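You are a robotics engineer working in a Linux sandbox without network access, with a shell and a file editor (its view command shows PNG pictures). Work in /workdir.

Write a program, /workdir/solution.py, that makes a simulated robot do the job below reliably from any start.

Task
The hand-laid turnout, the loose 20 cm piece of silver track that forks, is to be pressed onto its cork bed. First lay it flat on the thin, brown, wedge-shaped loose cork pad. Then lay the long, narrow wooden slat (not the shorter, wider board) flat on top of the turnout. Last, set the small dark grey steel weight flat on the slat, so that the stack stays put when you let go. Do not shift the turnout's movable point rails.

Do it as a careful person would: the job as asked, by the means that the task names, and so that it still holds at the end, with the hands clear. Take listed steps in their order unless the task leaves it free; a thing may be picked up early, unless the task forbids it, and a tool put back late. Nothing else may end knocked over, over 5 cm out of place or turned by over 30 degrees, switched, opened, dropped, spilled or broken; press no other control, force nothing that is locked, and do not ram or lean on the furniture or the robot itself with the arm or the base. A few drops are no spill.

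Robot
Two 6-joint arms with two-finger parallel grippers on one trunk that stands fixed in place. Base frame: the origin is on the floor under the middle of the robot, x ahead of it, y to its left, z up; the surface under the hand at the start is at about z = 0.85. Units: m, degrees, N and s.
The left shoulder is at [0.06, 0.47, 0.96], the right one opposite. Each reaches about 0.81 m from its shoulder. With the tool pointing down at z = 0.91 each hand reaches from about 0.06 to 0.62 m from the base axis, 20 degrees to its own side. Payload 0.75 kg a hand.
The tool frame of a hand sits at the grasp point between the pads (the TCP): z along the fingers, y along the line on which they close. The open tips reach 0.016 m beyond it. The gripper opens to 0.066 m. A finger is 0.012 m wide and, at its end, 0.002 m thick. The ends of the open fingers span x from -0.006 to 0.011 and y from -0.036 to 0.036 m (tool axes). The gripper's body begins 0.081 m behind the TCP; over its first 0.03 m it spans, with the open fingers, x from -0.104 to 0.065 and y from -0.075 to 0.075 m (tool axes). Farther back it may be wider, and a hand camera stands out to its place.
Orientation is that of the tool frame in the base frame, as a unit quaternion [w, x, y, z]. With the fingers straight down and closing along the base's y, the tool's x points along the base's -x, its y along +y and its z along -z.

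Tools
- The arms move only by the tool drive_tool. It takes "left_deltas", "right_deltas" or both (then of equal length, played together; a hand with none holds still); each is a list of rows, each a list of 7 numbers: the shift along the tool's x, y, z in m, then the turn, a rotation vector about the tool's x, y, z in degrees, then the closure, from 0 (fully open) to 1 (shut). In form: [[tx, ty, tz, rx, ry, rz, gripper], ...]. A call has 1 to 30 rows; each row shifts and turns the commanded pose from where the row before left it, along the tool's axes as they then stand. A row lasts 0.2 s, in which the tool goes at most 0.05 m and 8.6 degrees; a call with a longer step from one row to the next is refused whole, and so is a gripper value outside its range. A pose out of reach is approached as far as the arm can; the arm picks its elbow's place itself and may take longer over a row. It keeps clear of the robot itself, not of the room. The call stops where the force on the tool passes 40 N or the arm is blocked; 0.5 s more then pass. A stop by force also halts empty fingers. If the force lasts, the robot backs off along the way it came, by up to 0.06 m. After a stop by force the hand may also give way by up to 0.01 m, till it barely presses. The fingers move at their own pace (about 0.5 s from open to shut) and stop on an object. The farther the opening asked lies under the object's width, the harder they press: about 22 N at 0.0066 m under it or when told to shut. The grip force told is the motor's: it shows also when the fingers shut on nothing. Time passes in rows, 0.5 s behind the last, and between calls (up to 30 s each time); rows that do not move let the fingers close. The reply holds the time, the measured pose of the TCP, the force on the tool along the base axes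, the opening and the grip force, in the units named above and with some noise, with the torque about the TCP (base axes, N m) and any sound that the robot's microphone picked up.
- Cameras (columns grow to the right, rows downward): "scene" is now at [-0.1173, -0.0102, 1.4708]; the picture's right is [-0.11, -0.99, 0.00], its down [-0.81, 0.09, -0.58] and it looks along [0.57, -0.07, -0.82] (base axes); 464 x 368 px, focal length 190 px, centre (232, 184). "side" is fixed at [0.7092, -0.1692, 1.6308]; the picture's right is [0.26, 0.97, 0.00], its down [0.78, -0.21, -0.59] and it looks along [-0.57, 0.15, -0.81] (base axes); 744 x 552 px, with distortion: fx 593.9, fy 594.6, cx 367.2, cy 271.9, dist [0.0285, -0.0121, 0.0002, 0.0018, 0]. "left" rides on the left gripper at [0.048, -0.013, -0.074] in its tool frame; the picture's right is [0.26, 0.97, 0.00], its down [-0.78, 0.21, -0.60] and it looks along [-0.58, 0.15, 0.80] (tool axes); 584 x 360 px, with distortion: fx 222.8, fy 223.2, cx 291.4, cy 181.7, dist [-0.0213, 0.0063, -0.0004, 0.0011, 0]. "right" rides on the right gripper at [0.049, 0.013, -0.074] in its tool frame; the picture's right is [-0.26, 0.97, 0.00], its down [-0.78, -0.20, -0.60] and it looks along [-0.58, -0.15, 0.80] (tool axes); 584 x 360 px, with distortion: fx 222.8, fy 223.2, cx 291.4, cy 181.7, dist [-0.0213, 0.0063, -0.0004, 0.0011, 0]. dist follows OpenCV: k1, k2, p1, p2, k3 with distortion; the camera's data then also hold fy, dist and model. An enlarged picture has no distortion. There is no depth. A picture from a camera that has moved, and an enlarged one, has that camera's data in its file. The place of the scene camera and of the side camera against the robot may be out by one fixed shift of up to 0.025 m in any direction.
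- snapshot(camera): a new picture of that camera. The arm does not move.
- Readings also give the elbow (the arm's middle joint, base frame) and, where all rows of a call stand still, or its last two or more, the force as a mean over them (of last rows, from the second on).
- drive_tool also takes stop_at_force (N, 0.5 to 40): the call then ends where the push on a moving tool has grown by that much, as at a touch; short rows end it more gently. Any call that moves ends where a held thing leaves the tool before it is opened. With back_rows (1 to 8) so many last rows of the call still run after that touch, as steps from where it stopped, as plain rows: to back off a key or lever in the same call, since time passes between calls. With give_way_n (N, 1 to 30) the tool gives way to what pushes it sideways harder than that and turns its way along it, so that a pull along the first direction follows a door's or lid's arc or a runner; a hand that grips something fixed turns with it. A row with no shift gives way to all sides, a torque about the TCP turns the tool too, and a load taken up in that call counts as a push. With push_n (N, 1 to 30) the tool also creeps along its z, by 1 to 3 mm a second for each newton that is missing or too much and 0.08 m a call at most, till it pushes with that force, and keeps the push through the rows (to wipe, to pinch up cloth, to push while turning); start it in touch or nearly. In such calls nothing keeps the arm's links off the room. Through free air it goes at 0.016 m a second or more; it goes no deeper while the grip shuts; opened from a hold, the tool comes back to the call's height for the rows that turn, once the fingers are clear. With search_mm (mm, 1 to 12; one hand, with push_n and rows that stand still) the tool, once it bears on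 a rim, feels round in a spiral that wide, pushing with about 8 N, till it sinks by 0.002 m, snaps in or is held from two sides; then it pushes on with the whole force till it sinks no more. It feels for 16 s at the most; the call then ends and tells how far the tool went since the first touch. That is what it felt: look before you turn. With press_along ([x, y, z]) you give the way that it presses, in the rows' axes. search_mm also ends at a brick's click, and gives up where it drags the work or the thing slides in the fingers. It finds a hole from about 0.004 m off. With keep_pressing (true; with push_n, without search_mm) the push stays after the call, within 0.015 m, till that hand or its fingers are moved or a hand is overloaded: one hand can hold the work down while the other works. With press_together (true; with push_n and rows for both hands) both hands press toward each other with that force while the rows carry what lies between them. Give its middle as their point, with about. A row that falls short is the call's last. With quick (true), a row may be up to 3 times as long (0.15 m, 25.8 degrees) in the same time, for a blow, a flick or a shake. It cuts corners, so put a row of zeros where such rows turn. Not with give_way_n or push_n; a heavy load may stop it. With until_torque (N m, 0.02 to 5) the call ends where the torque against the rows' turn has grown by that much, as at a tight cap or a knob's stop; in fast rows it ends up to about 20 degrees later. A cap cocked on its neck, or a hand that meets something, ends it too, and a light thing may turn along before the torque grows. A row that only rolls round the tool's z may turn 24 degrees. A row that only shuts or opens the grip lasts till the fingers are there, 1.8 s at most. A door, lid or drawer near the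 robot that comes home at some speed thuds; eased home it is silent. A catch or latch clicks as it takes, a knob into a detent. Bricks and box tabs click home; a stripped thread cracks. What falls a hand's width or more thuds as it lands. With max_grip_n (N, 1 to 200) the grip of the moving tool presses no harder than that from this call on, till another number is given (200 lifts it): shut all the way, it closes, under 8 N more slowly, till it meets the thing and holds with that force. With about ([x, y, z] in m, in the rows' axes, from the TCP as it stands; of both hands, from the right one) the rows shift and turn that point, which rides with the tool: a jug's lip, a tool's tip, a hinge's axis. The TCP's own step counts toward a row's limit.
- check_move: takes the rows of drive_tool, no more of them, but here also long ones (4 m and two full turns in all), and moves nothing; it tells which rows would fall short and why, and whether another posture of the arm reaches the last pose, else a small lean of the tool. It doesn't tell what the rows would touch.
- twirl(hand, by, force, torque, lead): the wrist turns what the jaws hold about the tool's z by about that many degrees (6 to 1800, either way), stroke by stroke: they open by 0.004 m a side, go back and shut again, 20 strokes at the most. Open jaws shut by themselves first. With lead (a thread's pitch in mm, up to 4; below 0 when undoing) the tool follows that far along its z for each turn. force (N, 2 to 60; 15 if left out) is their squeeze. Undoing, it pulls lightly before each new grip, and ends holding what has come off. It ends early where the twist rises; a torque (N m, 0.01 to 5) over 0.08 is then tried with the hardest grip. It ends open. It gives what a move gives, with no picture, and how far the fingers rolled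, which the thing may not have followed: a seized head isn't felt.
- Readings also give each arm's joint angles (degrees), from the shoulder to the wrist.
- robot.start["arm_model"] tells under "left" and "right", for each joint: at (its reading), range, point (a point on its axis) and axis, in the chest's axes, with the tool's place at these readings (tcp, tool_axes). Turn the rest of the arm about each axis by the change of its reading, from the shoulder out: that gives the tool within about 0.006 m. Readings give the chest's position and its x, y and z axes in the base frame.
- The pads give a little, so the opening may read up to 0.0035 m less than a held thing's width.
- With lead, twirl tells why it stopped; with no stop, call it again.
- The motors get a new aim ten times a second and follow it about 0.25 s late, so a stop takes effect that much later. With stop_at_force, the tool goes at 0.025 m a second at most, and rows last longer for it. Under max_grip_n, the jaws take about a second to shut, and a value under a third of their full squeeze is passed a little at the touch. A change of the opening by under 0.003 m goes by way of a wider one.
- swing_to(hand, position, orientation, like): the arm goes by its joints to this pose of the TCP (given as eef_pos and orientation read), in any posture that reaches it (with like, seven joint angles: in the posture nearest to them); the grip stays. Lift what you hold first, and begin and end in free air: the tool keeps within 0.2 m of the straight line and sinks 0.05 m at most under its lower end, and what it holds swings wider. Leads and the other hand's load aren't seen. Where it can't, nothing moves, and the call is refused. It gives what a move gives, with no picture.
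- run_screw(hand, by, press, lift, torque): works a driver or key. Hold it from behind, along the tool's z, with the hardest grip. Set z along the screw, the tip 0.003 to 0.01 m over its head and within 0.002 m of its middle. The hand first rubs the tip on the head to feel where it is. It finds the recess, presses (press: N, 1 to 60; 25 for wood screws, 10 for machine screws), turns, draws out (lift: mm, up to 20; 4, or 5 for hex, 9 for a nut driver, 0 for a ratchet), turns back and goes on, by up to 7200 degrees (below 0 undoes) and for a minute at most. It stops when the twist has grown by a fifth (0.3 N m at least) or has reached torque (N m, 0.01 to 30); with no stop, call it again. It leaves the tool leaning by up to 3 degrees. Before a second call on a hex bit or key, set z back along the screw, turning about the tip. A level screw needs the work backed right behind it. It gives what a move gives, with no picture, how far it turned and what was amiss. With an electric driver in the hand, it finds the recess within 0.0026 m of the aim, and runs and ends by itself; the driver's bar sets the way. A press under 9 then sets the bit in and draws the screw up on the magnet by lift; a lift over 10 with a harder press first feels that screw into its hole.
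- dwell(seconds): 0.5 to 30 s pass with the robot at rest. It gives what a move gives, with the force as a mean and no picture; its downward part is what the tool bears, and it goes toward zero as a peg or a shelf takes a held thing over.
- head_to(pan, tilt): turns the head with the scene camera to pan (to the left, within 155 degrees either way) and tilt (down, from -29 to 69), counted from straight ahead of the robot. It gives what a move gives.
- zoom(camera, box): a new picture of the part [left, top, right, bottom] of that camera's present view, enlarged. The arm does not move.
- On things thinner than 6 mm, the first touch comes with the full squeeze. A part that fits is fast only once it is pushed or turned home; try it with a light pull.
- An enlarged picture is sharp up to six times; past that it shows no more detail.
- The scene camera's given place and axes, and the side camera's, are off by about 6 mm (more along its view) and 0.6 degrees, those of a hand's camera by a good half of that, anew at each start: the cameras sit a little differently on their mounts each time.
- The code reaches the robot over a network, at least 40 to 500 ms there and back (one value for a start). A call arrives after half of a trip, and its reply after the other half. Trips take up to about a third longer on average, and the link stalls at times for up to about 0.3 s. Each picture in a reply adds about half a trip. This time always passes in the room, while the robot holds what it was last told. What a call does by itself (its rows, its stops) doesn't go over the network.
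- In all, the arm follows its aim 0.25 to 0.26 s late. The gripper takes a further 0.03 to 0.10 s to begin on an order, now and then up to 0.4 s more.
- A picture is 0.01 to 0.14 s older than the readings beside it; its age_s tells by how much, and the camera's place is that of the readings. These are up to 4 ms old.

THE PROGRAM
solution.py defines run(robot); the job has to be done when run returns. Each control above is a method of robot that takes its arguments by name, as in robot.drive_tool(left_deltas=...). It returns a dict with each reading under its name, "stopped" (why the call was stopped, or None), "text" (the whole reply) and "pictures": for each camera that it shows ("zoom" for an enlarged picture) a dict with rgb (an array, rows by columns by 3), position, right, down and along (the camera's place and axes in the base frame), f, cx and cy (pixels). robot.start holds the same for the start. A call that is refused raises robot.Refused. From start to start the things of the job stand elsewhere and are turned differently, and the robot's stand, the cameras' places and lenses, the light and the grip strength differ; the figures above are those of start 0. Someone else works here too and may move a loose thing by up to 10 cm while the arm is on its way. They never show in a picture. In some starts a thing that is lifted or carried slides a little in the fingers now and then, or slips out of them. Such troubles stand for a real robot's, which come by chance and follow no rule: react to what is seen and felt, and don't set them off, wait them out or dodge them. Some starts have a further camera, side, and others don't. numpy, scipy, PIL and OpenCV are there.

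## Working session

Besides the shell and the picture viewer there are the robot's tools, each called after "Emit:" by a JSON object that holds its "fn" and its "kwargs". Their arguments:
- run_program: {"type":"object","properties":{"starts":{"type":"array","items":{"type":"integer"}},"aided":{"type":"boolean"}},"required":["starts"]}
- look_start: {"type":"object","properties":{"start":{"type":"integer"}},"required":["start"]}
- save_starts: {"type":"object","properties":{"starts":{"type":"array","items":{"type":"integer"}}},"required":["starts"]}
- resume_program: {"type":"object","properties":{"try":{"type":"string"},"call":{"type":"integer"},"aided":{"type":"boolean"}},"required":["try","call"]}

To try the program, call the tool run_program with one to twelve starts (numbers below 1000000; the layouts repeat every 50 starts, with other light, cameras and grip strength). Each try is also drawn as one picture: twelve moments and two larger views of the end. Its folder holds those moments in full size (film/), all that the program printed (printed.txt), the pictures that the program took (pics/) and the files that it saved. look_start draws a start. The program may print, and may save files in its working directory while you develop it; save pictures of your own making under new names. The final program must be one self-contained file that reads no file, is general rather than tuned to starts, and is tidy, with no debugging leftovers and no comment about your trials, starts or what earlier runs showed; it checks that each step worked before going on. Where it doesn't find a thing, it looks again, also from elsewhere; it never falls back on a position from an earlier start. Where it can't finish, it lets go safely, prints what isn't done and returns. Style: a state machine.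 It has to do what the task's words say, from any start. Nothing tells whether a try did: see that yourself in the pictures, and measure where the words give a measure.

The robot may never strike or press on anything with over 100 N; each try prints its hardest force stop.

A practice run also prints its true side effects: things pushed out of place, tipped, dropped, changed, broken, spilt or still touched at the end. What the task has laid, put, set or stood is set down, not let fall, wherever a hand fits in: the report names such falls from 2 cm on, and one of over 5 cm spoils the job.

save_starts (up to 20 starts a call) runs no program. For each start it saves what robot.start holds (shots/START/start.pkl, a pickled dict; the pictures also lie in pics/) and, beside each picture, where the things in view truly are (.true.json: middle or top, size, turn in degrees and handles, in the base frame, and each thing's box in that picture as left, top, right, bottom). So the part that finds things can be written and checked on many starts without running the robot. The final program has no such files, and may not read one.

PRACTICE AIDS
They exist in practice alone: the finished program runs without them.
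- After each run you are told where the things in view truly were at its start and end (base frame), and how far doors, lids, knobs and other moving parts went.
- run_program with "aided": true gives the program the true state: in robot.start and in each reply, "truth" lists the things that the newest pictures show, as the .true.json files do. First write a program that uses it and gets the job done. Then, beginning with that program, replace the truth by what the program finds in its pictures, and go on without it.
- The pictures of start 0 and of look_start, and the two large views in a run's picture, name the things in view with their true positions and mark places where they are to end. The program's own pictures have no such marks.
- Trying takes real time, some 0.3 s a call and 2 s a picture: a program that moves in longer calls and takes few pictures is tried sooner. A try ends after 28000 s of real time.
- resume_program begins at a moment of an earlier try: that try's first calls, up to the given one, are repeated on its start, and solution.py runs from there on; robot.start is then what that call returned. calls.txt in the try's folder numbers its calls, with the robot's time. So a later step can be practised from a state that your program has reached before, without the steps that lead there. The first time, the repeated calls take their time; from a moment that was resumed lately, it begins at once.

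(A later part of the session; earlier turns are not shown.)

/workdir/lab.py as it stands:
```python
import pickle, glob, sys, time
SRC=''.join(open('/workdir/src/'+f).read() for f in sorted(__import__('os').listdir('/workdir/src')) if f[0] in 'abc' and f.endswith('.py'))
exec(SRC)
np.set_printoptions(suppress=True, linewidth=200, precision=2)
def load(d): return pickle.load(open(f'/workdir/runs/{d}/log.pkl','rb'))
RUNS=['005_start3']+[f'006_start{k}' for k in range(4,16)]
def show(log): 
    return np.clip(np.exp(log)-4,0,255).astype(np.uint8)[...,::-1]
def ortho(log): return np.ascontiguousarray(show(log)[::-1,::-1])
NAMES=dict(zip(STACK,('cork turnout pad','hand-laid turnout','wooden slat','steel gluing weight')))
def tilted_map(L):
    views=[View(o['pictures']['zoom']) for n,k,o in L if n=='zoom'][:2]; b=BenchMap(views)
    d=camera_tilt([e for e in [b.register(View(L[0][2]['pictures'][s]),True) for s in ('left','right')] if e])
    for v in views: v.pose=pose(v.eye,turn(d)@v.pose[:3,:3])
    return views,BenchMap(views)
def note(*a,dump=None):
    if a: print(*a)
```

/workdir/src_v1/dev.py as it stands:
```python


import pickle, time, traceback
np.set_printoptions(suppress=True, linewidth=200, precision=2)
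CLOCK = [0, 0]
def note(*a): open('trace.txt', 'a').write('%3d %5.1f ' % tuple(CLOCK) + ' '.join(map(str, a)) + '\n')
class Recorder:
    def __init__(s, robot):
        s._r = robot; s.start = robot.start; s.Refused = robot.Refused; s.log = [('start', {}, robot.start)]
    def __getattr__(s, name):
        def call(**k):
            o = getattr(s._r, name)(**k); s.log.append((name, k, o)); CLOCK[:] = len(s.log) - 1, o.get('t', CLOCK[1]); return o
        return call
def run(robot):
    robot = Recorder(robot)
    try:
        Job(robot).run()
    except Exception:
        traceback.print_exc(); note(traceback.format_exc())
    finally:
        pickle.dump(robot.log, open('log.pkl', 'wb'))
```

```bash
cd /workdir && cat src/a_base.py
```

```text
import copy

import cv2
import numpy as np
from scipy.optimize import least_squares
from scipy.spatial.transform import Rotation

BENCH_Z = 0.85
TIP = np.array([0.003, 0, 0.0157])     # the middle between the fingertips, from the TCP
HAND_LENGTH = 0.2                      # from the wrist to the TCP
FULL_OPENING = 0.066


# ---------------------------------------------------------------- poses (4 x 4 matrices)

def pose(position=(0, 0, 0), rotation=np.eye(3)):
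    matrix = np.eye(4)
    matrix[:3, :3], matrix[:3, 3] = rotation, position
    return matrix


def turn(vector):
    """Rotation matrix of a rotation vector in degrees."""
    return cv2.Rodrigues(np.radians(np.array(vector, float)))[0]


def turn_vector(rotation):
    return Rotation.from_matrix(rotation).as_rotvec(degrees=True)


def level_pose(x, y, z, yaw):
    return pose((x, y, z), turn((0, 0, yaw)))


def yaw_of(matrix):
    return np.degrees(np.arctan2(matrix[1, 0], matrix[0, 0]))


def wrap(angle, period=360):
    return (angle + period / 2) % period - period / 2


def raised(matrix, height):
    return pose((0, 0, height)) @ matrix


def carry(matrix, points):
    return np.asarray(points, float) @ matrix[:3, :3].T + matrix[:3, 3]


def inverse(matrix):
    return np.linalg.inv(matrix)


def gap(a, b):
    """Shift (m) and turn (degrees) that lead from pose a to pose b."""
    return b[:3, 3] - a[:3, 3], turn_vector(b[:3, :3] @ a[:3, :3].T)


def between(a, b, share):
    shift, spin = gap(a, b)
    return pose(a[:3, 3] + share * shift, turn(share * spin) @ a[:3, :3])


FINGERS_DOWN = pose(rotation=np.diag([-1.0, 1.0, -1.0]))


# ---------------------------------------------------------------- pictures

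def blur(image, sigma):
    return cv2.GaussianBlur(image, (0, 0), sigma)


def masked_blur(image, mask, sigma):
    mask = np.float32(mask if image.ndim == 2 else np.dstack([mask] * 3))
    return blur(image * mask, sigma) / (blur(mask, sigma) + 1e-4)


def disc(radius):
    return cv2.getStructuringElement(cv2.MORPH_ELLIPSE, (2 * radius + 1, 2 * radius + 1))


def shrink(mask, radius):
    return cv2.erode(mask.astype(np.uint8), disc(radius)) > 0


def grow(mask, radius):
    return cv2.dilate(mask.astype(np.uint8), disc(radius)) > 0


LATTICE = np.stack(np.meshgrid(*[np.linspace(-1, 1, 11)] * 3), -1).reshape(-1, 3)


def plane_points(frame, xs, ys):
    """A grid in the xy plane of a frame: rows run along x, columns along y."""
    x, y = np.meshgrid(xs, ys, indexing="ij")
    return carry(frame, np.stack([x, y, np.zeros_like(x)], -1))


class View:
    """A picture, as logarithms of its colours, with the camera that took it."""

    def __init__(self, picture):
        self.log = np.log(np.asarray(picture["rgb"], np.float32) + 4)
        axes = np.array([picture["right"], picture["down"], picture["along"]], float).T
        self.pose = pose(picture["position"], Rotation.from_matrix(axes).as_matrix())
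        self.focal = np.array([picture["f"], picture.get("fy", picture["f"])], float)
        self.centre = np.array([picture["cx"], picture["cy"]], float) - 0.5
        self.distortion = np.array(picture.get("dist", np.zeros(5)), float)
        self.clear = np.ones(self.log.shape[:2], bool)

    @property
    def eye(self):
        return self.pose[:3, 3]

    def project(self, points):
        local = carry(inverse(self.pose), points)
        depth = np.maximum(local[..., 2], 1e-3)
        x, y = local[..., 0] / depth, local[..., 1] / depth
        k1, k2, p1, p2, k3 = self.distortion
        r = np.minimum(x * x + y * y, 4)
        gain = 1 + r * (k1 + r * (k2 + r * k3))
        bent = [x * gain + 2 * p1 * x * y + p2 * (r + 2 * x * x),
                y * gain + 2 * p2 * x * y + p1 * (r + 2 * y * y)]
        return np.stack(bent, -1) * self.focal + self.centre

    def covered_by(self, points):
        """The pixels that a convex body with these corners hides."""
        hull = cv2.convexHull(np.round(self.project(points)).astype(np.int32))
        return cv2.fillConvexPoly(np.zeros(self.clear.shape, np.uint8), hull, 1) > 0

    def without(self, points):
        """The same view with a convex body left out."""
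        view = copy.copy(self)
        view.clear = self.clear & ~self.covered_by(points)
        return view

    def hide_fingers(self):
        """Leaves out the large dark parts that reach in from the picture's lower edge."""
        light = blur(self.log.mean(2), 1)
        dark = grow(shrink(light < np.percentile(light, 90) - 1.05, 3), 3)
        labels = cv2.connectedComponents(dark.astype(np.uint8))[1]
        self.clear = ~grow(dark & np.isin(labels, labels[-1]), 2)

    def fit_fingers(self, opening):
        """Moves a hand's camera, placed in the hand's frame, to where the fingers' outline fits; returns how well."""
        edges = []
        for side in (1, -1):
            flare = 0.083 if side * self.eye[1] > 0 else 0.21
            outline = np.array([[(-1.3 - 30 * flare, 0, -14), (-1.3 - 3 * flare, 0, 13)], [(0.4, 0, 16), (5.6, 0, 16)],
                                [(9.5, 2, 13), (13.3, 8, -4)]])
            edges += list(((outline / 1000 + (0, opening / 2, 0)) * (1, side, 1))[:, ::side])
        rim = np.array([np.linspace(*edge, 7) for edge in edges])
        along = np.diff(self.project(np.array(edges)), axis=1)
        outward = along[..., ::-1] * (1, -1) / np.linalg.norm(along, axis=2, keepdims=True)
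        for span, sigma in ((0.011, 3), (0.003, 1.5), (0.0008, 1.2)):
            light = blur(np.exp(self.log).mean(2), sigma)
            steps = np.stack([cv2.Sobel(light, -1, 1, 0), cv2.Sobel(light, -1, 0, 1)], -1)
            strongest = cv2.dilate(np.linalg.norm(steps, axis=2), disc(int(2 * sigma)))
            steps /= np.hypot(strongest, 3 / sigma * cv2.erode(light, disc(int(3 * sigma))))[..., None]
            pixels = self.project(rim.reshape(-1, 3) - span * LATTICE[:, None]).astype(np.float32)
            found = cv2.remap(steps, pixels, None, cv2.INTER_LINEAR).reshape(-1, *rim.shape[:2], 2)
            support = (found * outward).sum(3).mean((1, 2))
            self.pose = pose(span * LATTICE[support.argmax()]) @ self.pose
        return support.max()

    def sample(self, points, image, mask):
        """The image at a grid of points in space, and which of them lie inside the mask."""
        pixels = self.project(points).astype(np.float32)
        values = cv2.remap(image, pixels, None, cv2.INTER_LINEAR, borderMode=cv2.BORDER_REPLICATE)
        return values, cv2.remap(mask.astype(np.float32), pixels, None, cv2.INTER_LINEAR) > 0.99


def bare_wood(log, valid):
    """Pixels that have the colour of the bench top and lie on no sharp edge."""
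    log = blur(log, 0.8)
    light, warmth = log.mean(2), log[..., 0] - log[..., 2]
    top = np.percentile(light[valid], 85)
    usual = np.median(warmth[valid & (light > top - 0.3)])
    slope = np.hypot(cv2.Sobel(light, -1, 1, 0), cv2.Sobel(light, -1, 0, 1)) / 8
    wood = valid & (light > top - 0.7) & (warmth > usual - 0.22) & (warmth < usual + 0.3)
    return shrink(wood & (slope < 0.05), 2)


def grain(grey, mask, sigma):
    """The wood's fine pattern, freed from lighting and contrast."""
    detail = (masked_blur(grey, mask, sigma) - masked_blur(grey, mask, 3 * sigma)) * mask
    return detail / (np.sqrt(masked_blur(detail * detail, mask, 6 * sigma)) + 0.003)


def pose_jacobian(rays, slope_x, slope_y):
    """How a picture laid onto the bench changes as its camera shifts and turns."""
    shift = np.stack([slope_x, slope_y, -(slope_x * rays[:, 0] + slope_y * rays[:, 1]) / rays[:, 2]], 1)
    return np.hstack([shift, np.cross(rays, shift)])


class BenchMap(View):
    """The scene camera's views joined into one that looks straight down, a pixel to a millimetre.

    The grain of the bench top in it tells where a hand's camera truly is.
    """

    XS = np.arange(0.12, 0.70, 0.001)
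    YS = np.arange(-0.50, 0.52, 0.001)

    def __init__(self, views):
        eye = views[0].eye
        self.points = plane_points(pose((0, 0, BENCH_Z)), self.XS, self.YS)
        total, weights = 0, 0
        for view in views:
            colours, seen = view.sample(self.points, view.log, view.clear)
            weight = cv2.distanceTransform(seen.astype(np.uint8), cv2.DIST_L2, 3) ** 2
            total, weights = total + colours * weight[..., None], weights + weight
        super().__init__({"rgb": np.exp(total / (weights[..., None] + 1e-6)) - 4, "position": eye,
                          "right": (0, 1, 0), "down": (1, 0, 0), "along": (0, 0, -1),
                          "f": 1000 * (eye[2] - BENCH_Z), "cx": 1000 * (eye[1] - self.YS[0]) + 0.5,
                          "cy": 1000 * (eye[0] - self.XS[0]) + 0.5})
        self.clear = weights > 0
        self.wood = bare_wood(self.log, self.clear)
        self.grey = self.log.mean(2)
        self.colour = np.median(self.log[self.wood], 0)
        bright = shrink(blur(self.grey, 1.5) > self.colour.mean() - 0.3, 5)
        _, labels, stats, _ = cv2.connectedComponentsWithStats(bright.astype(np.uint8))
        largest = cv2.findNonZero((labels == 1 + stats[1:, cv2.CC_STAT_AREA].argmax()).astype(np.uint8))
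        self.clear &= grow(cv2.fillConvexPoly(np.zeros(labels.shape, np.uint8), cv2.convexHull(largest), 1), 5)
        self.wood &= self.clear

    def _window(self, view, cell):
        """Points, grey values and wood mask of the map under a camera, in cells of `cell` mm."""
        height = view.eye[2] - BENCH_Z
        middle = view.eye - 0.6 * height * view.pose[:3, 2] / view.pose[2, 2]
        reach = min(0.3, 1.7 * height)
        spans = []
        for axis, centre in zip((self.XS, self.YS), middle):
            first, last = np.searchsorted(axis, (centre - reach, centre + reach))
            spans.append(slice(first, last - (last - first) % cell))
        parts = [layer[tuple(spans)].astype(np.float32) for layer in (self.points, self.grey, self.wood)]
        points, grey, wood = [cv2.resize(part, None, fx=1 / cell, fy=1 / cell, interpolation=cv2.INTER_AREA)
                              for part in parts]
        return points, grey, wood > 0.99

    @staticmethod
    def _lay(view, grey, wood, points):
        """A hand's picture laid onto the bench, without the parts that are too far off to be sharp."""
        values, valid = view.sample(points, grey, wood)
        rays = points - view.eye
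        footprint = np.linalg.norm(rays, axis=2) * (rays @ view.pose[:3, 2]) / -rays[..., 2] / view.focal[0]
        return values, valid & (footprint < 0.004)

    def _search(self, view, grey, wood):
        """Moves the view to where its grain fits best, within 6 cm and 6 degrees."""
        cell, margin = 3, 20
        points, map_grey, map_wood = self._window(view, cell)
        pattern = np.pad(grain(map_grey, map_wood, 1.5), margin)
        start, best = view.pose, (-1, view.pose)
        for yaw in (-6, -3, 0, 3, 6):
            view.pose = pose(start[:3, 3], turn((0, 0, yaw)) @ start[:3, :3])
            values, valid = self._lay(view, blur(grey, 1), wood, points)
            patch = grain(values, valid, 1.5)
            energy = cv2.matchTemplate(pattern ** 2, valid.astype(np.float32), cv2.TM_CCORR)
            score = cv2.matchTemplate(pattern, patch, cv2.TM_CCORR) / np.sqrt((energy + 10) * ((patch ** 2).sum() + 10))
            row, column = np.unravel_index(score.argmax(), score.shape)
            if score.max() > best[0]:
                best = score.max(), pose(np.array([row - margin, column - margin, 0]) * cell / 1000) @ view.pose
        view.pose = best[1]

    def register(self, view, search=False):
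        """Corrects the view's pose by the grain.

        Returns the normal equations of the last step, or None if the grain does not match. Their
        unknowns are the camera's shift and turn and the tilt of the camera that made the map.
        """
        grey, wood = view.log.mean(2), bare_wood(view.log, view.clear)
        if search:
            self._search(view, grey, wood)
        for cell, sigma in ((3, 1.3), (2, 1.0), (1, 1.1)):
            points, map_grey, map_wood = self._window(view, cell)
            smooth = blur(grey, max(0.3, 0.27e-3 * cell * view.focal[0] / (view.eye[2] - BENCH_Z)))
            for _ in range(8):
                values, valid = self._lay(view, smooth, wood, points)
                valid &= map_wood
                used = shrink(valid, 1)
                if used.sum() * cell ** 2 < 2000:
                    return None
                seen, known = grain(values, valid, sigma), grain(map_grey, valid, sigma)
                slopes = [cv2.Sobel(seen + known, -1, dx, 1 - dx)[used] / (0.016 * cell) for dx in (0, 1)]
                jacobian = np.hstack([pose_jacobian(points[used] - view.eye, *slopes),
                                      -pose_jacobian(points[used] - self.eye, *slopes)[:, 3:5]])
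                weighted = jacobian / (0.1 + masked_blur((seen - known) ** 2, valid, 4)[used, None])
                matrix, vector = weighted.T @ jacobian, weighted.T @ (seen - known)[used]
                step = 1.5 * np.linalg.solve(matrix[:6, :6], vector[:6])
                if np.abs(step[:3]).max() > 0.25 * (view.eye[2] - BENCH_Z):
                    return None
                view.pose = pose(view.eye + step[:3], turn(np.degrees(step[3:])) @ view.pose[:3, :3])
                if np.abs(step[:3]).max() < 5e-5 * cell and np.abs(step[3:]).max() < 3e-4 * cell:
                    break
        return (matrix, vector) if np.corrcoef(seen[used], known[used])[0, 1] > 0.45 else None


def camera_tilt(equations):
    """The turn of the map's camera that makes the map agree best with several registered views."""
    matrix, vector = np.eye(2) / np.radians(0.2) ** 2, np.zeros(2)
    for full, right in equations:
        coupling = full[6:, :6] @ np.linalg.inv(full[:6, :6])
        matrix += full[6:, 6:] - coupling @ full[:6, 6:]
        vector += right[6:] - coupling @ right[:6]
    return np.append(np.degrees(np.linalg.solve(matrix, vector)), 0)
```

```bash
cd /workdir && cat src/a_shapes.py; cat src/dev.py
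```

```text
# ---------------------------------------------------------------- the things of the job

# From the logarithms of red, green and blue to lightness (which counts little), yellowness and redness.
HUES = np.float32([[1 / 12, 0.5, 0.7], [1 / 12, 0.5, -0.7], [1 / 12, -1, 0]])


class Shape:
    """A flat thing with one straight side, given by its widths (to the left) at stations along it, in mm.

    Its frame lies in the middle of its underside, with x toward the wider end. Its tint is its
    colour against the bench top's, in HUES; its mix of the HUES is higher on it than around it.
    """

    def __init__(self, name, stations, widths, height, tint, tolerance, mix=None, rim_height=None,
                 fringe=0, grips=(0,), overhang=0):
        def midway(station, half):
            """The frame midway between the sides over a stretch of them, and the width there."""
            near, middle, far = np.interp((station - half, station, station + half), stations, widths)
            return level_pose(station / 1000, middle / 2000, 0, np.degrees((far - near) / 4 / half)), abs(middle) / 1000

        self.name, self.height, self.face = name, height / 1000, pose((0, 0, (rim_height or height) / 1000))
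        self.tint, self.tolerance, self.mix = np.array(tint), tolerance, mix
        self.length = (stations[-1] - stations[0] + 2 * overhang) / 1000
        self.period = 180 if widths[0] == widths[-1] else 360
        frame, self.width = midway(0, stations[-1])
        self.holds = [(inverse(frame) @ hold, width) for hold, width in (midway(station, 5) for station in grips)]
        corners = [(stations[0], 0, 0), (stations[-1], 0, 0)] + [(x, y, 0) for x, y in zip(stations, widths)][::-1]
        self.corners = carry(inverse(frame), np.array(corners) / 1000)
        rim, normals = [], []
        outline = self.corners @ (1, 1j, 0)
        for first, side in zip(outline, np.roll(outline, -1) - outline):
            count = int(abs(side) / (0.003 if abs(side.real) > abs(side.imag) else 0.002))
            rim += [first + side * (k + 1) / (count + 1) for k in range(count)]
            normals += [-1j * side / abs(side) * np.sign(widths[0])] * count
        self.normals = np.array(normals)
        self.rim = np.array(rim) - 1j * self.normals.imag * fringe / 1000

    def _shade(self, view, colours, seen, xs, ys):
        """A value that is higher on the thing than around it: its mix, or else the likeness to its colour."""
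        if self.mix:
            return colours @ np.float32(self.mix)
        if isinstance(view, BenchMap):
            own = view.colour @ HUES + self.tint
        else:               # a hand casts shadows, so the colour along the thing's middle line stands in
            core = seen & (np.abs(xs) < 0.42 * self.length)[:, None] & (np.abs(ys) < 0.27 * self.width)
            near = np.exp(-np.abs(xs[:, None] - xs) / 0.004)
            own = (near @ (colours * core[..., None]).sum(1) / (near @ core.sum(1) + 1e-30)[:, None])[:, None]
        return np.float32(0.5 / (1 + np.square((masked_blur(colours, seen, 1) - own) / 0.075).sum(2)))

    def _edges(self, view, frame, xs, ys, sigma):
        """Which way the shade falls off in a plane, as arrows of length 0 to 1, and where that is seen."""
        cell = xs[1] - xs[0]
        pixels = cell * view.focal[0] / np.linalg.norm(view.eye - frame[:3, 3])
        colours, seen = view.sample(plane_points(frame, xs, ys), blur(view.log @ HUES, max(0.3, 0.4 * pixels)),
                                    view.clear)
        shade = masked_blur(self._shade(view, colours, seen, xs, ys), seen, sigma / cell)
        if self.mix:        # wipes out thin lines, such as a neighbour's shaded side
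            shade = cv2.morphologyEx(shade, cv2.MORPH_OPEN, disc(int(0.003 / cell)))
        steps = np.stack([cv2.Sobel(shade, -1, 0, 1), cv2.Sobel(shade, -1, 1, 0)], -1) * -0.31 * sigma / cell
        seen = shrink(seen, int(sigma / cell) + 1)
        steps *= seen[..., None]
        strongest = cv2.dilate(np.linalg.norm(steps, axis=2), disc(int(1.5 * sigma / cell)))
        return np.float32(np.dstack([steps / np.hypot(strongest, 0.07)[..., None], seen]))

    def fit(self, view, place, reach=0.006, scale=1):
        """The best place near the given one, how well the rim shows there, and how much of it is in view."""
        cell = 0.0005
        xs, ys = [np.arange(-half, half, cell) for half in np.abs(self.corners).max(0)[:2] + 2 * reach + 0.008]
        field = self._edges(view, place @ self.face, xs, ys, 0.0012)
        steps, best = LATTICE * (1, 1, 2 / self.length), np.zeros(3)
        for span in (reach, reach / 4, reach / 16):
            tries = best + span * steps
            spin = np.exp(1j * tries[:, 2:])
            spots = (scale * self.rim * spin + tries[:, :1] + 1j * tries[:, 1:2] - xs[0] - 1j * ys[0]) / cell
            found = cv2.remap(field, np.float32(spots.imag), np.float32(spots.real), cv2.INTER_LINEAR)
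            support = ((found[..., 0] + 1j * found[..., 1]) * np.conj(self.normals * spin)).real.mean(1)
            index = (support - 0.01 * np.square(tries * (1, 1, self.length / 2) / reach).sum(1)).argmax()
            best = tries[index]
        share = found[index, :, 2].mean()
        return place @ level_pose(*best[:2], 0, np.degrees(best[2])), support[index] / max(share, 0.2), share

    def _candidates(self, bench, count=4):
        """The likeliest places on the bench, whichever way the thing is turned."""
        cell = 0.0025
        xs, ys = np.arange(0.14, 0.68, cell), np.arange(-0.46, 0.48, cell)
        margin = int(self.length / 2 / cell) + 4
        field = self._edges(bench, raised(self.face, BENCH_Z), xs, ys, cell)
        along, across = np.pad(field[..., 0], margin), np.pad(field[..., 1], margin)
        best, yaws = np.zeros((2, len(xs), len(ys)), np.float32)
        for yaw in np.arange(0, self.period, 0.7 / self.length):
            spin, score = np.exp(1j * np.radians(yaw)), np.zeros_like(best)
            for point, normal in zip(self.rim[::2] * spin / cell, self.normals[::2] * spin):
                row, column = round(point.real) + margin, round(point.imag) + margin
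                window = np.s_[row:row + len(xs), column:column + len(ys)]
                score += cv2.addWeighted(along[window], normal.real, across[window], normal.imag, 0)
            yaws[score > best], best = yaw, np.maximum(best, score)
        places = []
        for _ in range(count):
            row, column = np.unravel_index(best.argmax(), best.shape)
            places += [level_pose(xs[row], ys[column], BENCH_Z, yaws[row, column] + flip)
                       for flip in range(0, self.period, 180)]
            cv2.circle(best, (int(column), int(row)), int(0.03 / cell), 0, -1)
        return places

    def _off_colour(self, bench, place):
        """How far the colour within the rim is from the thing's own."""
        inside = np.outer((0.2, 0.5, 0.8), self.rim)
        points = carry(place @ self.face, np.stack([inside.real, inside.imag, 0 * inside.real], -1))
        colours, seen = bench.sample(points, blur(bench.log, 1), bench.clear)
        if seen.sum() < 10:
            return 0
        return np.linalg.norm((np.median(colours[seen], 0) - bench.colour) @ HUES - self.tint)

    def find(self, bench, guesses):
        """The best place on a map that has the thing's outline and colour, or None."""
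        best, top = None, 0.66
        for guess in guesses + self._candidates(bench):
            place, score, share = self.fit(bench, guess)
            score -= 0.15 * (1 - share)
            if score > top and self._off_colour(bench, place) < self.tolerance:
                best, top = place, score
        note('   find', self.name, None if best is None else (best[:3, 3] * 1e3, round(yaw_of(best), 1)), '%.2f' % top)
        return best

    def apparent_size(self, bench):
        """How large the thing looks on a map, against its true size; None if it is not found."""
        place = self.find(bench, [])
        if place is not None:
            return max(np.arange(0.94, 1.062, 0.0025), key=lambda scale: self.fit(bench, place, 0.004, scale)[1])

    def offset(self, place, other):
        """How far another place is from this one: lengthwise, sideways (m) and turned (degrees)."""
        relative = inverse(place) @ other
        return np.array([relative[0, 3], relative[1, 3], wrap(yaw_of(relative), self.period)])

    def footprint(self, place, margin=0.0):
        """The corners of the convex area that the thing covers, with a margin around it."""
        half = np.abs(self.corners[:, 0]).max()
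        corners = self.corners * (self.length / 2 / half, 1, 0)
        return carry(place, corners + margin * np.sign(corners))

    def body(self, place, margin):
        footprint = self.footprint(place, margin)
        return np.vstack([footprint, footprint + place[:3, 2] * self.height])


PAD = Shape("cork pad", (-59.5, 59.5), (27.5, 43.5), 3, tint=(-0.088, 0.12, 0.032), tolerance=0.045)
TURNOUT = Shape("turnout", (-87, -60, -30, 0, 40, 90), (-17.5, -18, -19.5, -23.2, -29.3, -36.8), 3,
                tint=(-0.11, -0.16, -0.028), tolerance=0.13, mix=(-1.8, -0.85, 0), rim_height=1.8,
                fringe=0.5, grips=(-37, -47), overhang=13)
SLAT = Shape("slat", (-84, 84), (32, 32), 4, tint=(-0.033, 0.087, 0), tolerance=0.035,
             grips=(0, -15, 15, -30, 30, -50, 50))
WEIGHT = Shape("weight", (-25, 25), (25, 25), 20, tint=(-0.058, -0.38, -0.078), tolerance=0.09, mix=(0, -1, 0))
STACK = (PAD, TURNOUT, SLAT, WEIGHT)


def overlap(first, second):
    """Whether two footprints overlap."""
    hulls = [cv2.convexHull(np.float32(1000 * corners[:, :2])) for corners in (first, second)]
    return cv2.intersectConvexConvex(*hulls)[0] > 1


import pickle, time, traceback
np.set_printoptions(suppress=True, linewidth=200, precision=2)
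CLOCK = [0, 0]
DUMPS = []
def note(*a, dump=None):
    if dump: v = dump[1]; DUMPS.append((CLOCK[0], dump[0], dict(log=v.log.astype(np.float16), clear=v.clear, pose=v.pose, focal=v.focal, centre=v.centre, distortion=v.distortion, **({'colour': v.colour} if hasattr(v, 'colour') else {})), *dump[2:])); return
    open('trace.txt', 'a').write('%3d %5.1f ' % tuple(CLOCK) + ' '.join(map(str, a)) + '\n')
class Recorder:
    def __init__(s, robot):
        s._r = robot; s.start = robot.start; s.Refused = robot.Refused; s.log = [('start', {}, robot.start)]
    def __getattr__(s, name):
        def call(**k):
            o = getattr(s._r, name)(**k); s.log.append((name, k, o)); CLOCK[:] = len(s.log) - 1, o.get('t', CLOCK[1]); return o
        return call
def run(robot):
    robot = Recorder(robot)
    try:
        Job(robot).run()
    except Exception:
        traceback.print_exc(); note(traceback.format_exc())
    finally:
        pickle.dump(robot.log, open('log.pkl', 'wb')); pickle.dump(DUMPS, open('dumps.pkl', 'wb'))
```

```bash
cd /workdir && cat tr.py sm.py pic.py dv.py; ls runs; ls runs/013_start4 2>/dev/null | head -30
```

```text
import pickle,sys,re
d=sys.argv[1]; lo,hi=(int(sys.argv[2]),int(sys.argv[3])) if len(sys.argv)>2 else (0,9999)
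skip=sys.argv[4].split(',') if len(sys.argv)>4 else []
L=pickle.load(open(f'runs/{d}/log.pkl','rb')); lines={}
for l in open(f'runs/{d}/trace.txt'):
    m=re.match(r'\s*(\d+)\s+[\d.]+ (.*)',l)
    if m: lines.setdefault(int(m[1]),[]).append(re.sub(r'\s+',' ',m[2].replace('np.float64','').replace('array','')))
last={}
for i,(n,k,o) in enumerate(L):
    ch=[]
    for t in o.get('truth') or []:
        nm={'hand-laid turnout':'T','cork turnout pad':'P','wooden slat':'S','steel gluing weight':'W','point blades':'BLADES','throw bar':'BAR'}.get(t['name'])
        if not nm: continue
        v=t['now'] if 'now' in t else (*[round(c*1e3) for c in t['centre']],t['yaw'],t['tilt'],round(1e3*(t['foot_top_z'][1]-t['foot_top_z'][0])))
        if last.get(nm)!=v: ch.append(f'{nm}{v}'); last[nm]=v
    if lo<=i<=hi:
        ls=[l for l in lines.get(i,[]) if not any(l.strip().startswith(s) for s in skip)]
        if ch or ls or o.get('stopped'): print(i,n[:5],' ;'.join(ls),('STOP '+o['stopped'][:40]) if o.get('stopped') else '','<<',*ch) if ch or o.get('stopped') else print(i,n[:5],' ;'.join(ls))
# one-line summary per try of a run
import sys,glob,pickle,re,numpy as np
N={'hand-laid turnout':'T','cork turnout pad':'P','wooden slat':'S','steel gluing weight':'W'}
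for d in sorted(glob.glob(f'runs/{sys.argv[1]}_start*'),key=lambda d:int(d.split('start')[1])):
    try: L=pickle.load(open(d+'/log.pkl','rb'))
    except Exception as e: print(d,'no log'); continue
    cur={}; first={}; bl=[]
    for n,k,o in L:
        for t in o.get('truth') or []:
            cur[t['name']]=t; first.setdefault(t['name'],t)
            if t['name']=='point blades': bl.append(t['now'])
    tr=open(d+'/trace.txt').read(); out=d[5:]+' calls %d carries %d'%(len(L),tr.count('PLAN'))
    if cur:
        g={v:cur[k] for k,v in N.items()}
        def fr(k):
            yaw=g[k]['yaw']+{'T':86.85,'P':3.8}.get(k,0); h=np.exp(1j*np.radians(yaw)); return complex(*g[k]['centre'][:2])-h*{'T':(0.08-7.24j)/1e3,'P':3.81j/1e3}.get(k,0),h
        for a,b in ('PT','TS','SW'):
            (p,h),(q,h2)=fr(a),fr(b); e=(q-p)/h*1e3; ang=np.angle(h2/h,deg=True); ang=ang if b=='T' else (ang+90)%180-90
            out+=' %s(%.0f %.1f %.0f z%.0f)'%(b,e.real,e.imag,ang,g[b]['centre'][2]*1e3)
        out+=' padmove %.0f blades %s/%s'%(1e3*np.linalg.norm(np.subtract(g['P']['centre'],first['cork turnout pad']['centre'])),bl[-1] if bl else None,max(map(abs,bl)) if bl else None)
    print(out,'|','; '.join(m[0]+' '+m[1][:60] for m in re.findall(r'(\d+)\s+[\d.]+ TROUBLE (.*)',tr)),'| regfail',tr.count('failed True'),'EXC' if 'Traceback' in tr else '')
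import pickle,sys,cv2,numpy as np
# usage: pic.py out scale x0,y0,x1,y1 cols run:idx ...
out,sc,box,cols=sys.argv[1],float(sys.argv[2]),sys.argv[3],int(sys.argv[4])
ims=[];C={}
for a in sys.argv[5:]:
    d,i=a.split(':')
    if d not in C: C[d]=pickle.load(open(f'runs/{d}/log.pkl','rb'))
    n,k,o=C[d][int(i)]
    p=o['pictures']; key=k.get('camera') if n=='snapshot' else 'zoom' if n=='zoom' else list(p)[0]
    im=np.asarray(p[key]['rgb'])[...,::-1]
    if box!='-':
        x0,y0,x1,y1=map(int,box.split(',')); im=im[y0:y1,x0:x1]
    im=cv2.resize(im,None,fx=sc,fy=sc,interpolation=cv2.INTER_CUBIC)
    cv2.putText(im,a,(5,18),0,0.6,(0,0,255),2); ims.append(im)
h=max(i.shape[0] for i in ims); w=max(i.shape[1] for i in ims)
ims=[cv2.copyMakeBorder(i,0,h-i.shape[0],0,w-i.shape[1],0) for i in ims]
while len(ims)%cols: ims.append(np.zeros_like(ims[0]))
cv2.imwrite(out,np.vstack([np.hstack(ims[r:r+cols]) for r in range(0,len(ims),cols)]))
from lab import *
BY={s.name:s for s in STACK}
def dumps(run): 
    out=[]
    for d in pickle.load(open(f'/workdir/runs/{run}/dumps.pkl','rb')):
        v=View.__new__(BenchMap if d[1]=='known' else View); v.__dict__.update(d[2]); v.log=v.log.astype(np.float32)
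        if d[1]=='known' and 'colour' not in d[2]: v.colour=np.median(v.log[bare_wood(v.log,v.clear)],0)
        out.append((d[0],d[1],v,BY[d[3]],*d[4:]))
    return out
def patch(v,shape,place,cell=0.0004,hx=0.12,hy=0.04,outline=None):
    xs,ys=np.arange(-hx,hx,cell),np.arange(-hy,hy,cell)
    fr=place@shape.face
    val,seen=v.sample(plane_points(fr,xs,ys),v.log,v.clear)
    im=show(val).copy(); im[~seen]=im[~seen]//2+np.uint8([60,0,60])
    im=np.ascontiguousarray(im.transpose(1,0,2)[::-1])
    for pl,col in outline or []:
        c=carry(inverse(place)@pl,np.stack([shape.rim.real,shape.rim.imag,0*shape.rim.real],-1))
        for p in c: cv2.circle(im,(int((p[0]+hx)/cell),int((hy-p[1])/cell)),1,col,-1)
    return im
def sheet(ims,cols,out):
    h=max(i.shape[0] for i in ims); w=max(i.shape[1] for i in ims)
    ims=[cv2.copyMakeBorder(i,0,h-i.shape[0]+2,0,w-i.shape[1]+2,0) for i in ims]
    while len(ims)%cols: ims.append(np.zeros_like(ims[0]))
    cv2.imwrite(out,np.vstack([np.hstack(ims[r:r+cols]) for r in range(0,len(ims),cols)]))
def label(im,t): cv2.putText(im,t,(4,14),0,0.45,(0,0,255),1); return im
OFF={TURNOUT:(0.08-7.24j)/1e3,PAD:(0.04+3.81j)/1e3,SLAT:0,WEIGHT:0}; DYAW={TURNOUT:86.85,PAD:3.8,SLAT:0,WEIGHT:0}
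def cases(run):
    """dumps with the true place in the map's frame"""
    import re
    L=load(run); first={}
    for l in open(f'/workdir/runs/{run}/trace.txt'):
        m=re.search(r'searched (.*?) \(array\(\[(.*?)\]\), (?:np.float64\()?(-?[\d.]+)',l)
        if m and m[1] not in first: x,y,_=map(float,m[2].split(',')); first[m[1]]=(x+1j*y)/1e3+OFF[BY[m[1]]]*np.exp(1j*np.radians(float(m[3])))
    tr={t['name']:t for t in L[0][2]['truth']}
    m=np.array([first[s.name] for s in STACK]); t=np.array([complex(*tr[NAMES[s]]['centre'][:2]) for s in STACK])
    k=np.linalg.lstsq(np.stack([t,np.ones(4)],1),m,rcond=None)[0]
    state=[]; cur={}
    for n,kk,o in L:
        for t in o.get('truth') or []:
            for s in STACK:
                if t['name']==NAMES[s]:
                    yaw=t['yaw']+DYAW[s]+np.angle(k[0],deg=True); p=k[0]*complex(*t['centre'][:2])+k[1]-OFF[s]*np.exp(1j*np.radians(yaw))
                    cur[s]=level_pose(p.real,p.imag,t['centre'][2]-s.height/2,yaw)
        state.append(dict(cur))
    return [dict(run=run,call=d[0],kind=d[1],view=d[2],shape=d[3],guess=d[4],true=state[d[0]][d[3]],all=state[d[0]]) for d in dumps(run)]
def err(c,place):
    e=inverse(c['true'])@place; a=wrap(yaw_of(e),c['shape'].period); 
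    return e[0,3]*1e3,e[1,3]*1e3,a
def context(c):
    s,a=c['shape'],c['all']
    lower=[o for o in STACK[:STACK.index(s)] if overlap(o.footprint(a[o]),s.footprint(a[s]))]
    upper=[o for o in STACK[STACK.index(s)+1:] if overlap(o.footprint(a[o]),s.footprint(a[s]))]
    return ('on' if lower else '')+('under' if upper else '') or 'free'
003_start0
004_start0
004_start1
004_start2
005_start3
006_start10
006_start11
006_start12
006_start13
006_start14
006_start15
006_start4
006_start5
006_start6
006_start7
006_start8
006_start9
007_start0
007_start2
007_start5
007_start6
008_start2
008_start5
008_start52
008_start55
009_start105
009_start2
009_start52
009_start55
010_start105
010_start2
010_start52
011_start105
011_start2
012_start0
012_start2
012_start5
012_start6
012_start7
012_start9
013_start0
013_start1
013_start10
013_start11
013_start12
013_start13
013_start3
013_start4
013_start5
013_start7
013_start8
013_start9
calls.txt
dumps.pkl
film
film.png
log.pkl
pics
printed.txt
solution.py
trace.txt
```

```bash
cd /workdir && python3 tr.py 013_start4 0 100 look,down,settle,rub,pinch,squeeze,find | cut -c1-260 | head -90
```

```text
0 start prepare  << T(409, 40, 851, -90.0, 90, 3) P(336, -61, 851, 45.0, 0, 3) S(458, 274, 852, 98.0, 0, 4) W(438, 107, 860, 42.0, 0, 20) BAR0.0 BLADES0.0
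6 zoom calibrated [True, True] [-0.14 0.27 0. ] 1.0037 ;survey
8 zoom decide ;PLAN turnout right offset -0.037055351439555136 flip 0 pitch 16 seat [ 0.34 -0.07 0.85] 49 cost 10.7 ;approach
10 snaps  confirm turnout [-1.05 0.15 -0.04] score 0.89 share 0.70
12 snaps  confirm turnout [-0.45 0.23 -0.04] score 0.88 share 1.00
14 drive grasp
25 drive TROUBLE the turnout is not properly between the fingers ;recover ;let_go
28 swing survey
30 zoom decide ;PLAN turnout right offset -0.037055351439555136 flip 0 pitch 16 seat [ 0.34 -0.07 0.85] 49 cost 10.1 ;approach
32 snaps  confirm turnout [-0.6 0.15 0. ] score 0.89 share 0.70
34 snaps  confirm turnout [-0.37 0.3 -0.04] score 0.87 share 1.00
37 drive grasp
42 drive   << T(410, 40, 851, -90.0, 90, 3)
43 drive  grasped [ 0.66 -0.17 0.88] [ 0.26 -0.63 0.24]
44 drive   << T(410, 40, 866, -90.0, 81, 35)
45 snaps transport ; travel 24
46 drive   << T(369, -118, 867, -38.0, 80, 37)
47 snaps  confirm cork pad [ 0. -0.3 0.36] score 0.93 share 0.38 ; travel 24
48 drive   << T(348, -65, 868, -38.0, 80, 38)
49 drive   << T(348, -64, 861, -38.0, 84, 25)
51 drive set_down  << T(348, -65, 859, -38.0, 86, 19)
52 drive   << T(348, -64, 857, -38.0, 87, 13)
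53 drive   << T(348, -64, 856, -38.0, 88, 11)
54 drive   << T(349, -64, 855, -38.0, 89, 7)
55 drive   << T(348, -65, 855, -38.0, 89, 5)
56 drive  landed [-0.4 -0.57 0.2 ] [-0.14 -0.05 0.07] ;let_go  << T(348, -65, 854, -38.0, 90, 3)
58 drive   << P(336, -62, 851, 45.0, 0, 3)
59 swing survey
61 zoom decide ;PLAN slat left offset 0.015 flip 180 pitch 16 seat [ 0.34 -0.07 0.86] 49 cost 10.7 ;approach
63 snaps  confirm slat [-0.9 0.75 0.26] score 0.88 share 0.76
65 snaps  confirm slat [-0.9 0.6 0.36] score 0.87 share 0.83
66 drive grasp
76 drive   << S(459, 274, 852, 98.0, 0, 5)
77 drive  grasped [0.36 0.26 1.2 ] [-0.23 0.01 0.25]
78 drive   << S(459, 273, 865, 97.0, 0, 6)
79 snaps transport ; travel 34
80 drive   << S(316, -14, 886, 49.0, 0, 6)
81 snaps  confirm turnout [4.73 1.2 0.08] score 0.63 share 0.59 ; travel 20
82 drive   << S(339, -65, 871, 49.0, 0, 6)
83 drive   << S(339, -66, 871, 49.0, 0, 6)
85 drive TROUBLE left arm: stopped in row 3 (left hand): the force on the tool passed its limit at 40 N (the readings are from after the stop); the commanded pose is now the measured one ;recover ;transport ; travel 34 STOP stopped in row 3 (left hand): the fo
86 drive   << S(460, 273, 894, 98.0, 1, 8)
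87 drive   << S(461, 272, 875, 97.0, 1, 8)
88 snaps   << S(461, 272, 875, 97.0, 1, 9)
89 drive   << S(460, 271, 868, 97.0, 1, 7)
90 drive   << S(459, 271, 865, 97.0, 1, 7)
91 drive   << S(460, 272, 865, 97.0, 1, 6)
92 drive   << S(461, 272, 865, 98.0, 1, 6)
94 drive set_down  << S(459, 272, 863, 98.0, 0, 6)
95 drive   << S(459, 272, 862, 98.0, 0, 5)
96 drive  landed [-0.12 -1.49 8. ] [-0.37 -0.07 0.21] ;let_go  << S(458, 273, 860, 98.0, 0, 5)
97 drive   << S(459, 273, 852, 98.0, 0, 4)
99 swing survey
```

```bash
cd /workdir && cat > t37.py <<'E'
import pickle,sys,numpy as np
np.set_printoptions(suppress=True,linewidth=220,precision=1)
L=pickle.load(open(f'runs/{sys.argv[1]}/log.pkl','rb')); s=sys.argv[2]
for i in range(int(sys.argv[3]),int(sys.argv[4])+1):
    n,k,o=L[i]
    rows=k.get(s+'_deltas')
    print(i,n[:5],len(rows) if rows else '',np.array(o[s+'_eef_pos'])*1e3,np.array(o[s+'_joint angles']),'F',np.array(o[s+'_ft_force']),'T',np.round(o[s+'_torque'],2).tolist(),'el',np.array(o[s+'_elbow'])*1e3,(o['stopped'] or '')[:30])
E
python3 t37.py 013_start4 left 76 97; python3 - <<'E'
import pickle,numpy as np
np.set_printoptions(suppress=True,linewidth=220,precision=4)
L=pickle.load(open('/workdir/runs/013_start4/log.pkl','rb'))
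print(np.array(L[85][1]['left_deltas'])); print(L[85][2]['text'])
print(L[0][2]['arm_model']['left'])
E
grep -n "settle" runs/013_start4/trace.txt | sed -n 1,30p
```

```text
76 drive 1 [457.6 291.1 869.1] [ 17.1  19.7   0.  103.   20.   52.1 -74.9] F [-1.1  2.   9.3] T [0.18, 0.15, -0.08] el [ 211.7  424.2 1222.5] 
77 drive 1 [457.6 291.  869.1] [ 17.1  19.7   0.  103.   20.   52.1 -74.9] F [-1.7  1.6  8.9] T [0.18, 0.16, -0.07] el [ 211.7  424.2 1222.5] 
78 drive 4 [457.5 290.1 881.7] [ 17.3  18.7   0.  101.8  19.2  54.5 -73.9] F [ 0.8  0.5 -9.8] T [-0.12, -0.27, 0.09] el [ 208.7  426.2 1224.6] 
[[-0.0058  0.0006 -0.0181 -1.8509 -0.516   0.7378  1.    ]
 [ 0.0009 -0.0004  0.0023 -0.0706 -0.0012  0.1234  1.    ]
 [-0.      0.      0.     -0.      0.      0.      1.    ]]
t: 150.3
left_eef_pos: [0.3495, -0.0508, 0.8831]
left_orientation: [0.053, 0.896, 0.418, -0.137]
left_ft_force: [13.3, -17.2, 4.8]
left_torque: [0.28, 0.21, -0.08]
left_gripper_width: 0.0308
left_grasp_force: 29.9
left_joint angles: [55.5, 56.0, 0.0, 34.9, 16.5, 85.9, -75.3]
left_elbow: [0.2201, 0.2385, 1.0808]
right_eef_pos: [0.2611, -0.3694, 1.1161]
right_orientation: [-0.008, -0.001, 1.0, -0.004]
right_ft_force: [2.1, 1.2, 2.8]
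right_torque: [-0.15, 0.25, 0.0]
right_gripper_width: 0.0308
right_grasp_force: 0.1
right_joint angles: [26.6, -23.7, 0.0, 102.7, 0.0, 102.0, 26.5]
right_elbow: [-0.001, -0.5, 1.2563]
left joints allow a turn about the tool's z of: [100.0, -250.0]
chest position: [-0.0001, -0.0, 0.96]
chest axes: [[1.0, 0.0, 0.0], [0.0, 1.0, 0.0], [0.0, 0.0, 1.0]]
head pan, tilt: [-0.1, 52.0]
stops so far: 1, the hardest at 40 N
stopped in row 3 (left hand): the force on the tool passed its limit at 40 N (the readings are from after the stop); the commanded pose is now the measured one
{'at': [48.91, -2.81, 0.0, 78.32, 0.01, 105.1, 48.79], 'range': [[-175.0, 175.0], [-104.0, 70.0], [0.0, 0.0], [2.0, 178.0], [-175.0, 175.0], [-105.0, 126.0], [-175.0, 175.0]], 'point': [[0.06, 0.47, -0.048], [0.06, 0.47, 0.0], [0.06, 0.47, 0.0], [0.0894, 0.4362, 0.3026], [0.2167, 0.2903, 0.3526], [0.2804, 0.2173, 0.3776], [0.2796, 0.2182, 0.2729]], 'axis': [[0.0, 0.0, -1.0], [0.7536, 0.6573, 0.0], [0.0, 0.0, 0.0], [0.7536, 0.6573, 0.0], [-0.6364, 0.7297, -0.2502], [0.7537, 0.6573, -0.0001], [0.0071, -0.0079, 0.9999]], 'slides': [False, False, False, False, False, False, False], 'tcp': [0.279, 0.2189, 0.1779], 'tool_axes': [[-1.0, 0.0013, 0.0063], [0.0014, 1.0, 0.0079], [-0.0063, 0.0079, -0.9999]]}
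17: 12  30.8    settle [  1.13   0.29 -11.91] [ 0.04 -0.13 -0.18]
18: 13  33.1    settle [ 1.02 -0.12 -5.99] [ 0.51 -0.36 -0.23]
19: 14  34.4    settle [-0.07 -0.19 -7.8 ] [-0.11  0.22  0.16]
47: 34  67.6    settle [  0.09   0.31 -11.88] [ 0.3  -0.05 -0.21]
48: 35  69.6    settle [ 0.92  0.92 -3.46] [ 0.53 -0.19 -0.16]
49: 36  70.9    settle [ -0.73  -2.38 -10.54] [-0.62  0.19 -0.21]
50: 37  72.0    settle [ 0.29 -0.09 -9.79] [ 0.03 -0.05  0.11]
66: 50  89.7    settle [ -0.05  -0.1  -12.81] [0.18 0.16 0.07]
67: 51  91.8    settle [ 0.51  0.11 -8.33] [ 0.06 -0.14  0.14]
88: 65 119.6    settle [ -0.06  -0.24 -14.73] [-0.19  0.09  0.02]
89: 66 121.7    settle [-0.73  0.06 -9.22] [-0.19  0.08 -0.04]
110: 84 148.2    settle [ -0.41   0.76 -12.85] [-0.19 -0.09 -0.2 ]
116: 88 157.1    settle [ -1.82   1.8  -22.03] [1.46 0.66 0.01]
117: 89 159.9    settle [ -0.79   2.5  -14.77] [ 1.05  0.71 -0.06]
118: 90 161.5    settle [ -0.07   2.88 -11.75] [1.07 0.41 0.15]
119: 91 162.8    settle [ -1.31   1.71 -12.29] [0.58 0.53 0.05]
120: 92 164.1    settle [ -1.71   1.91 -12.49] [ 0.58  0.51 -0.11]
121: 93 165.4    settle [ -1.81   1.82 -11.89] [ 0.58  0.49 -0.27]
139:105 191.2    settle [  0.13  -0.97 -11.02] [-0.16 -0.38  0.08]
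140:106 193.2    settle [ 0.36  0.75 -7.95] [-0.19 -0.05  0.13]
161:124 222.1    settle [  0.64   0.88 -13.97] [-0.11 -0.3  -0.31]
167:128 230.6    settle [ -0.71   1.97 -19.15] [1.11 0.79 0.16]
168:129 233.2    settle [  0.82   2.54 -12.26] [0.82 0.3  0.32]
169:130 234.5    settle [  0.4    1.35 -10.28] [0.43 0.15 0.01]
170:131 235.6    settle [  0.     1.35 -10.18] [0.51 0.24 0.  ]
171:132 236.7    settle [ -0.1    1.26 -10.08] [0.51 0.24 0.  ]
172:133 237.8    settle [-0.39  1.36 -9.88] [0.51 0.24 0.  ]
194:149 267.6    settle [ 0.57 -0.48 -8.86] [-0.33 -0.48 -0.01]
215:165 296.0    settle [ -0.94  -0.22 -16.28] [0.45 0.44 0.37]
216:166 298.5    settle [-0.5  -0.83 -9.99] [0.32 0.24 0.16]Traceback (most recent call last):
  File "/workdir/t37.py", line 7, in <module>
    print(i,n[:5],len(rows) if rows else '',np.array(o[s+'_eef_pos'])*1e3,np.array(o[s+'_joint angles']),'F',np.array(o[s+'_ft_force']),'T',np.round(o[s+'_torque'],2).tolist(),'el',np.array(o[s+'_elbow'])*1e3,(o['stopped'] or '')[:30])
                                                     ~^^^^^^^^^^^^^^
KeyError: 'left_eef_pos'
```

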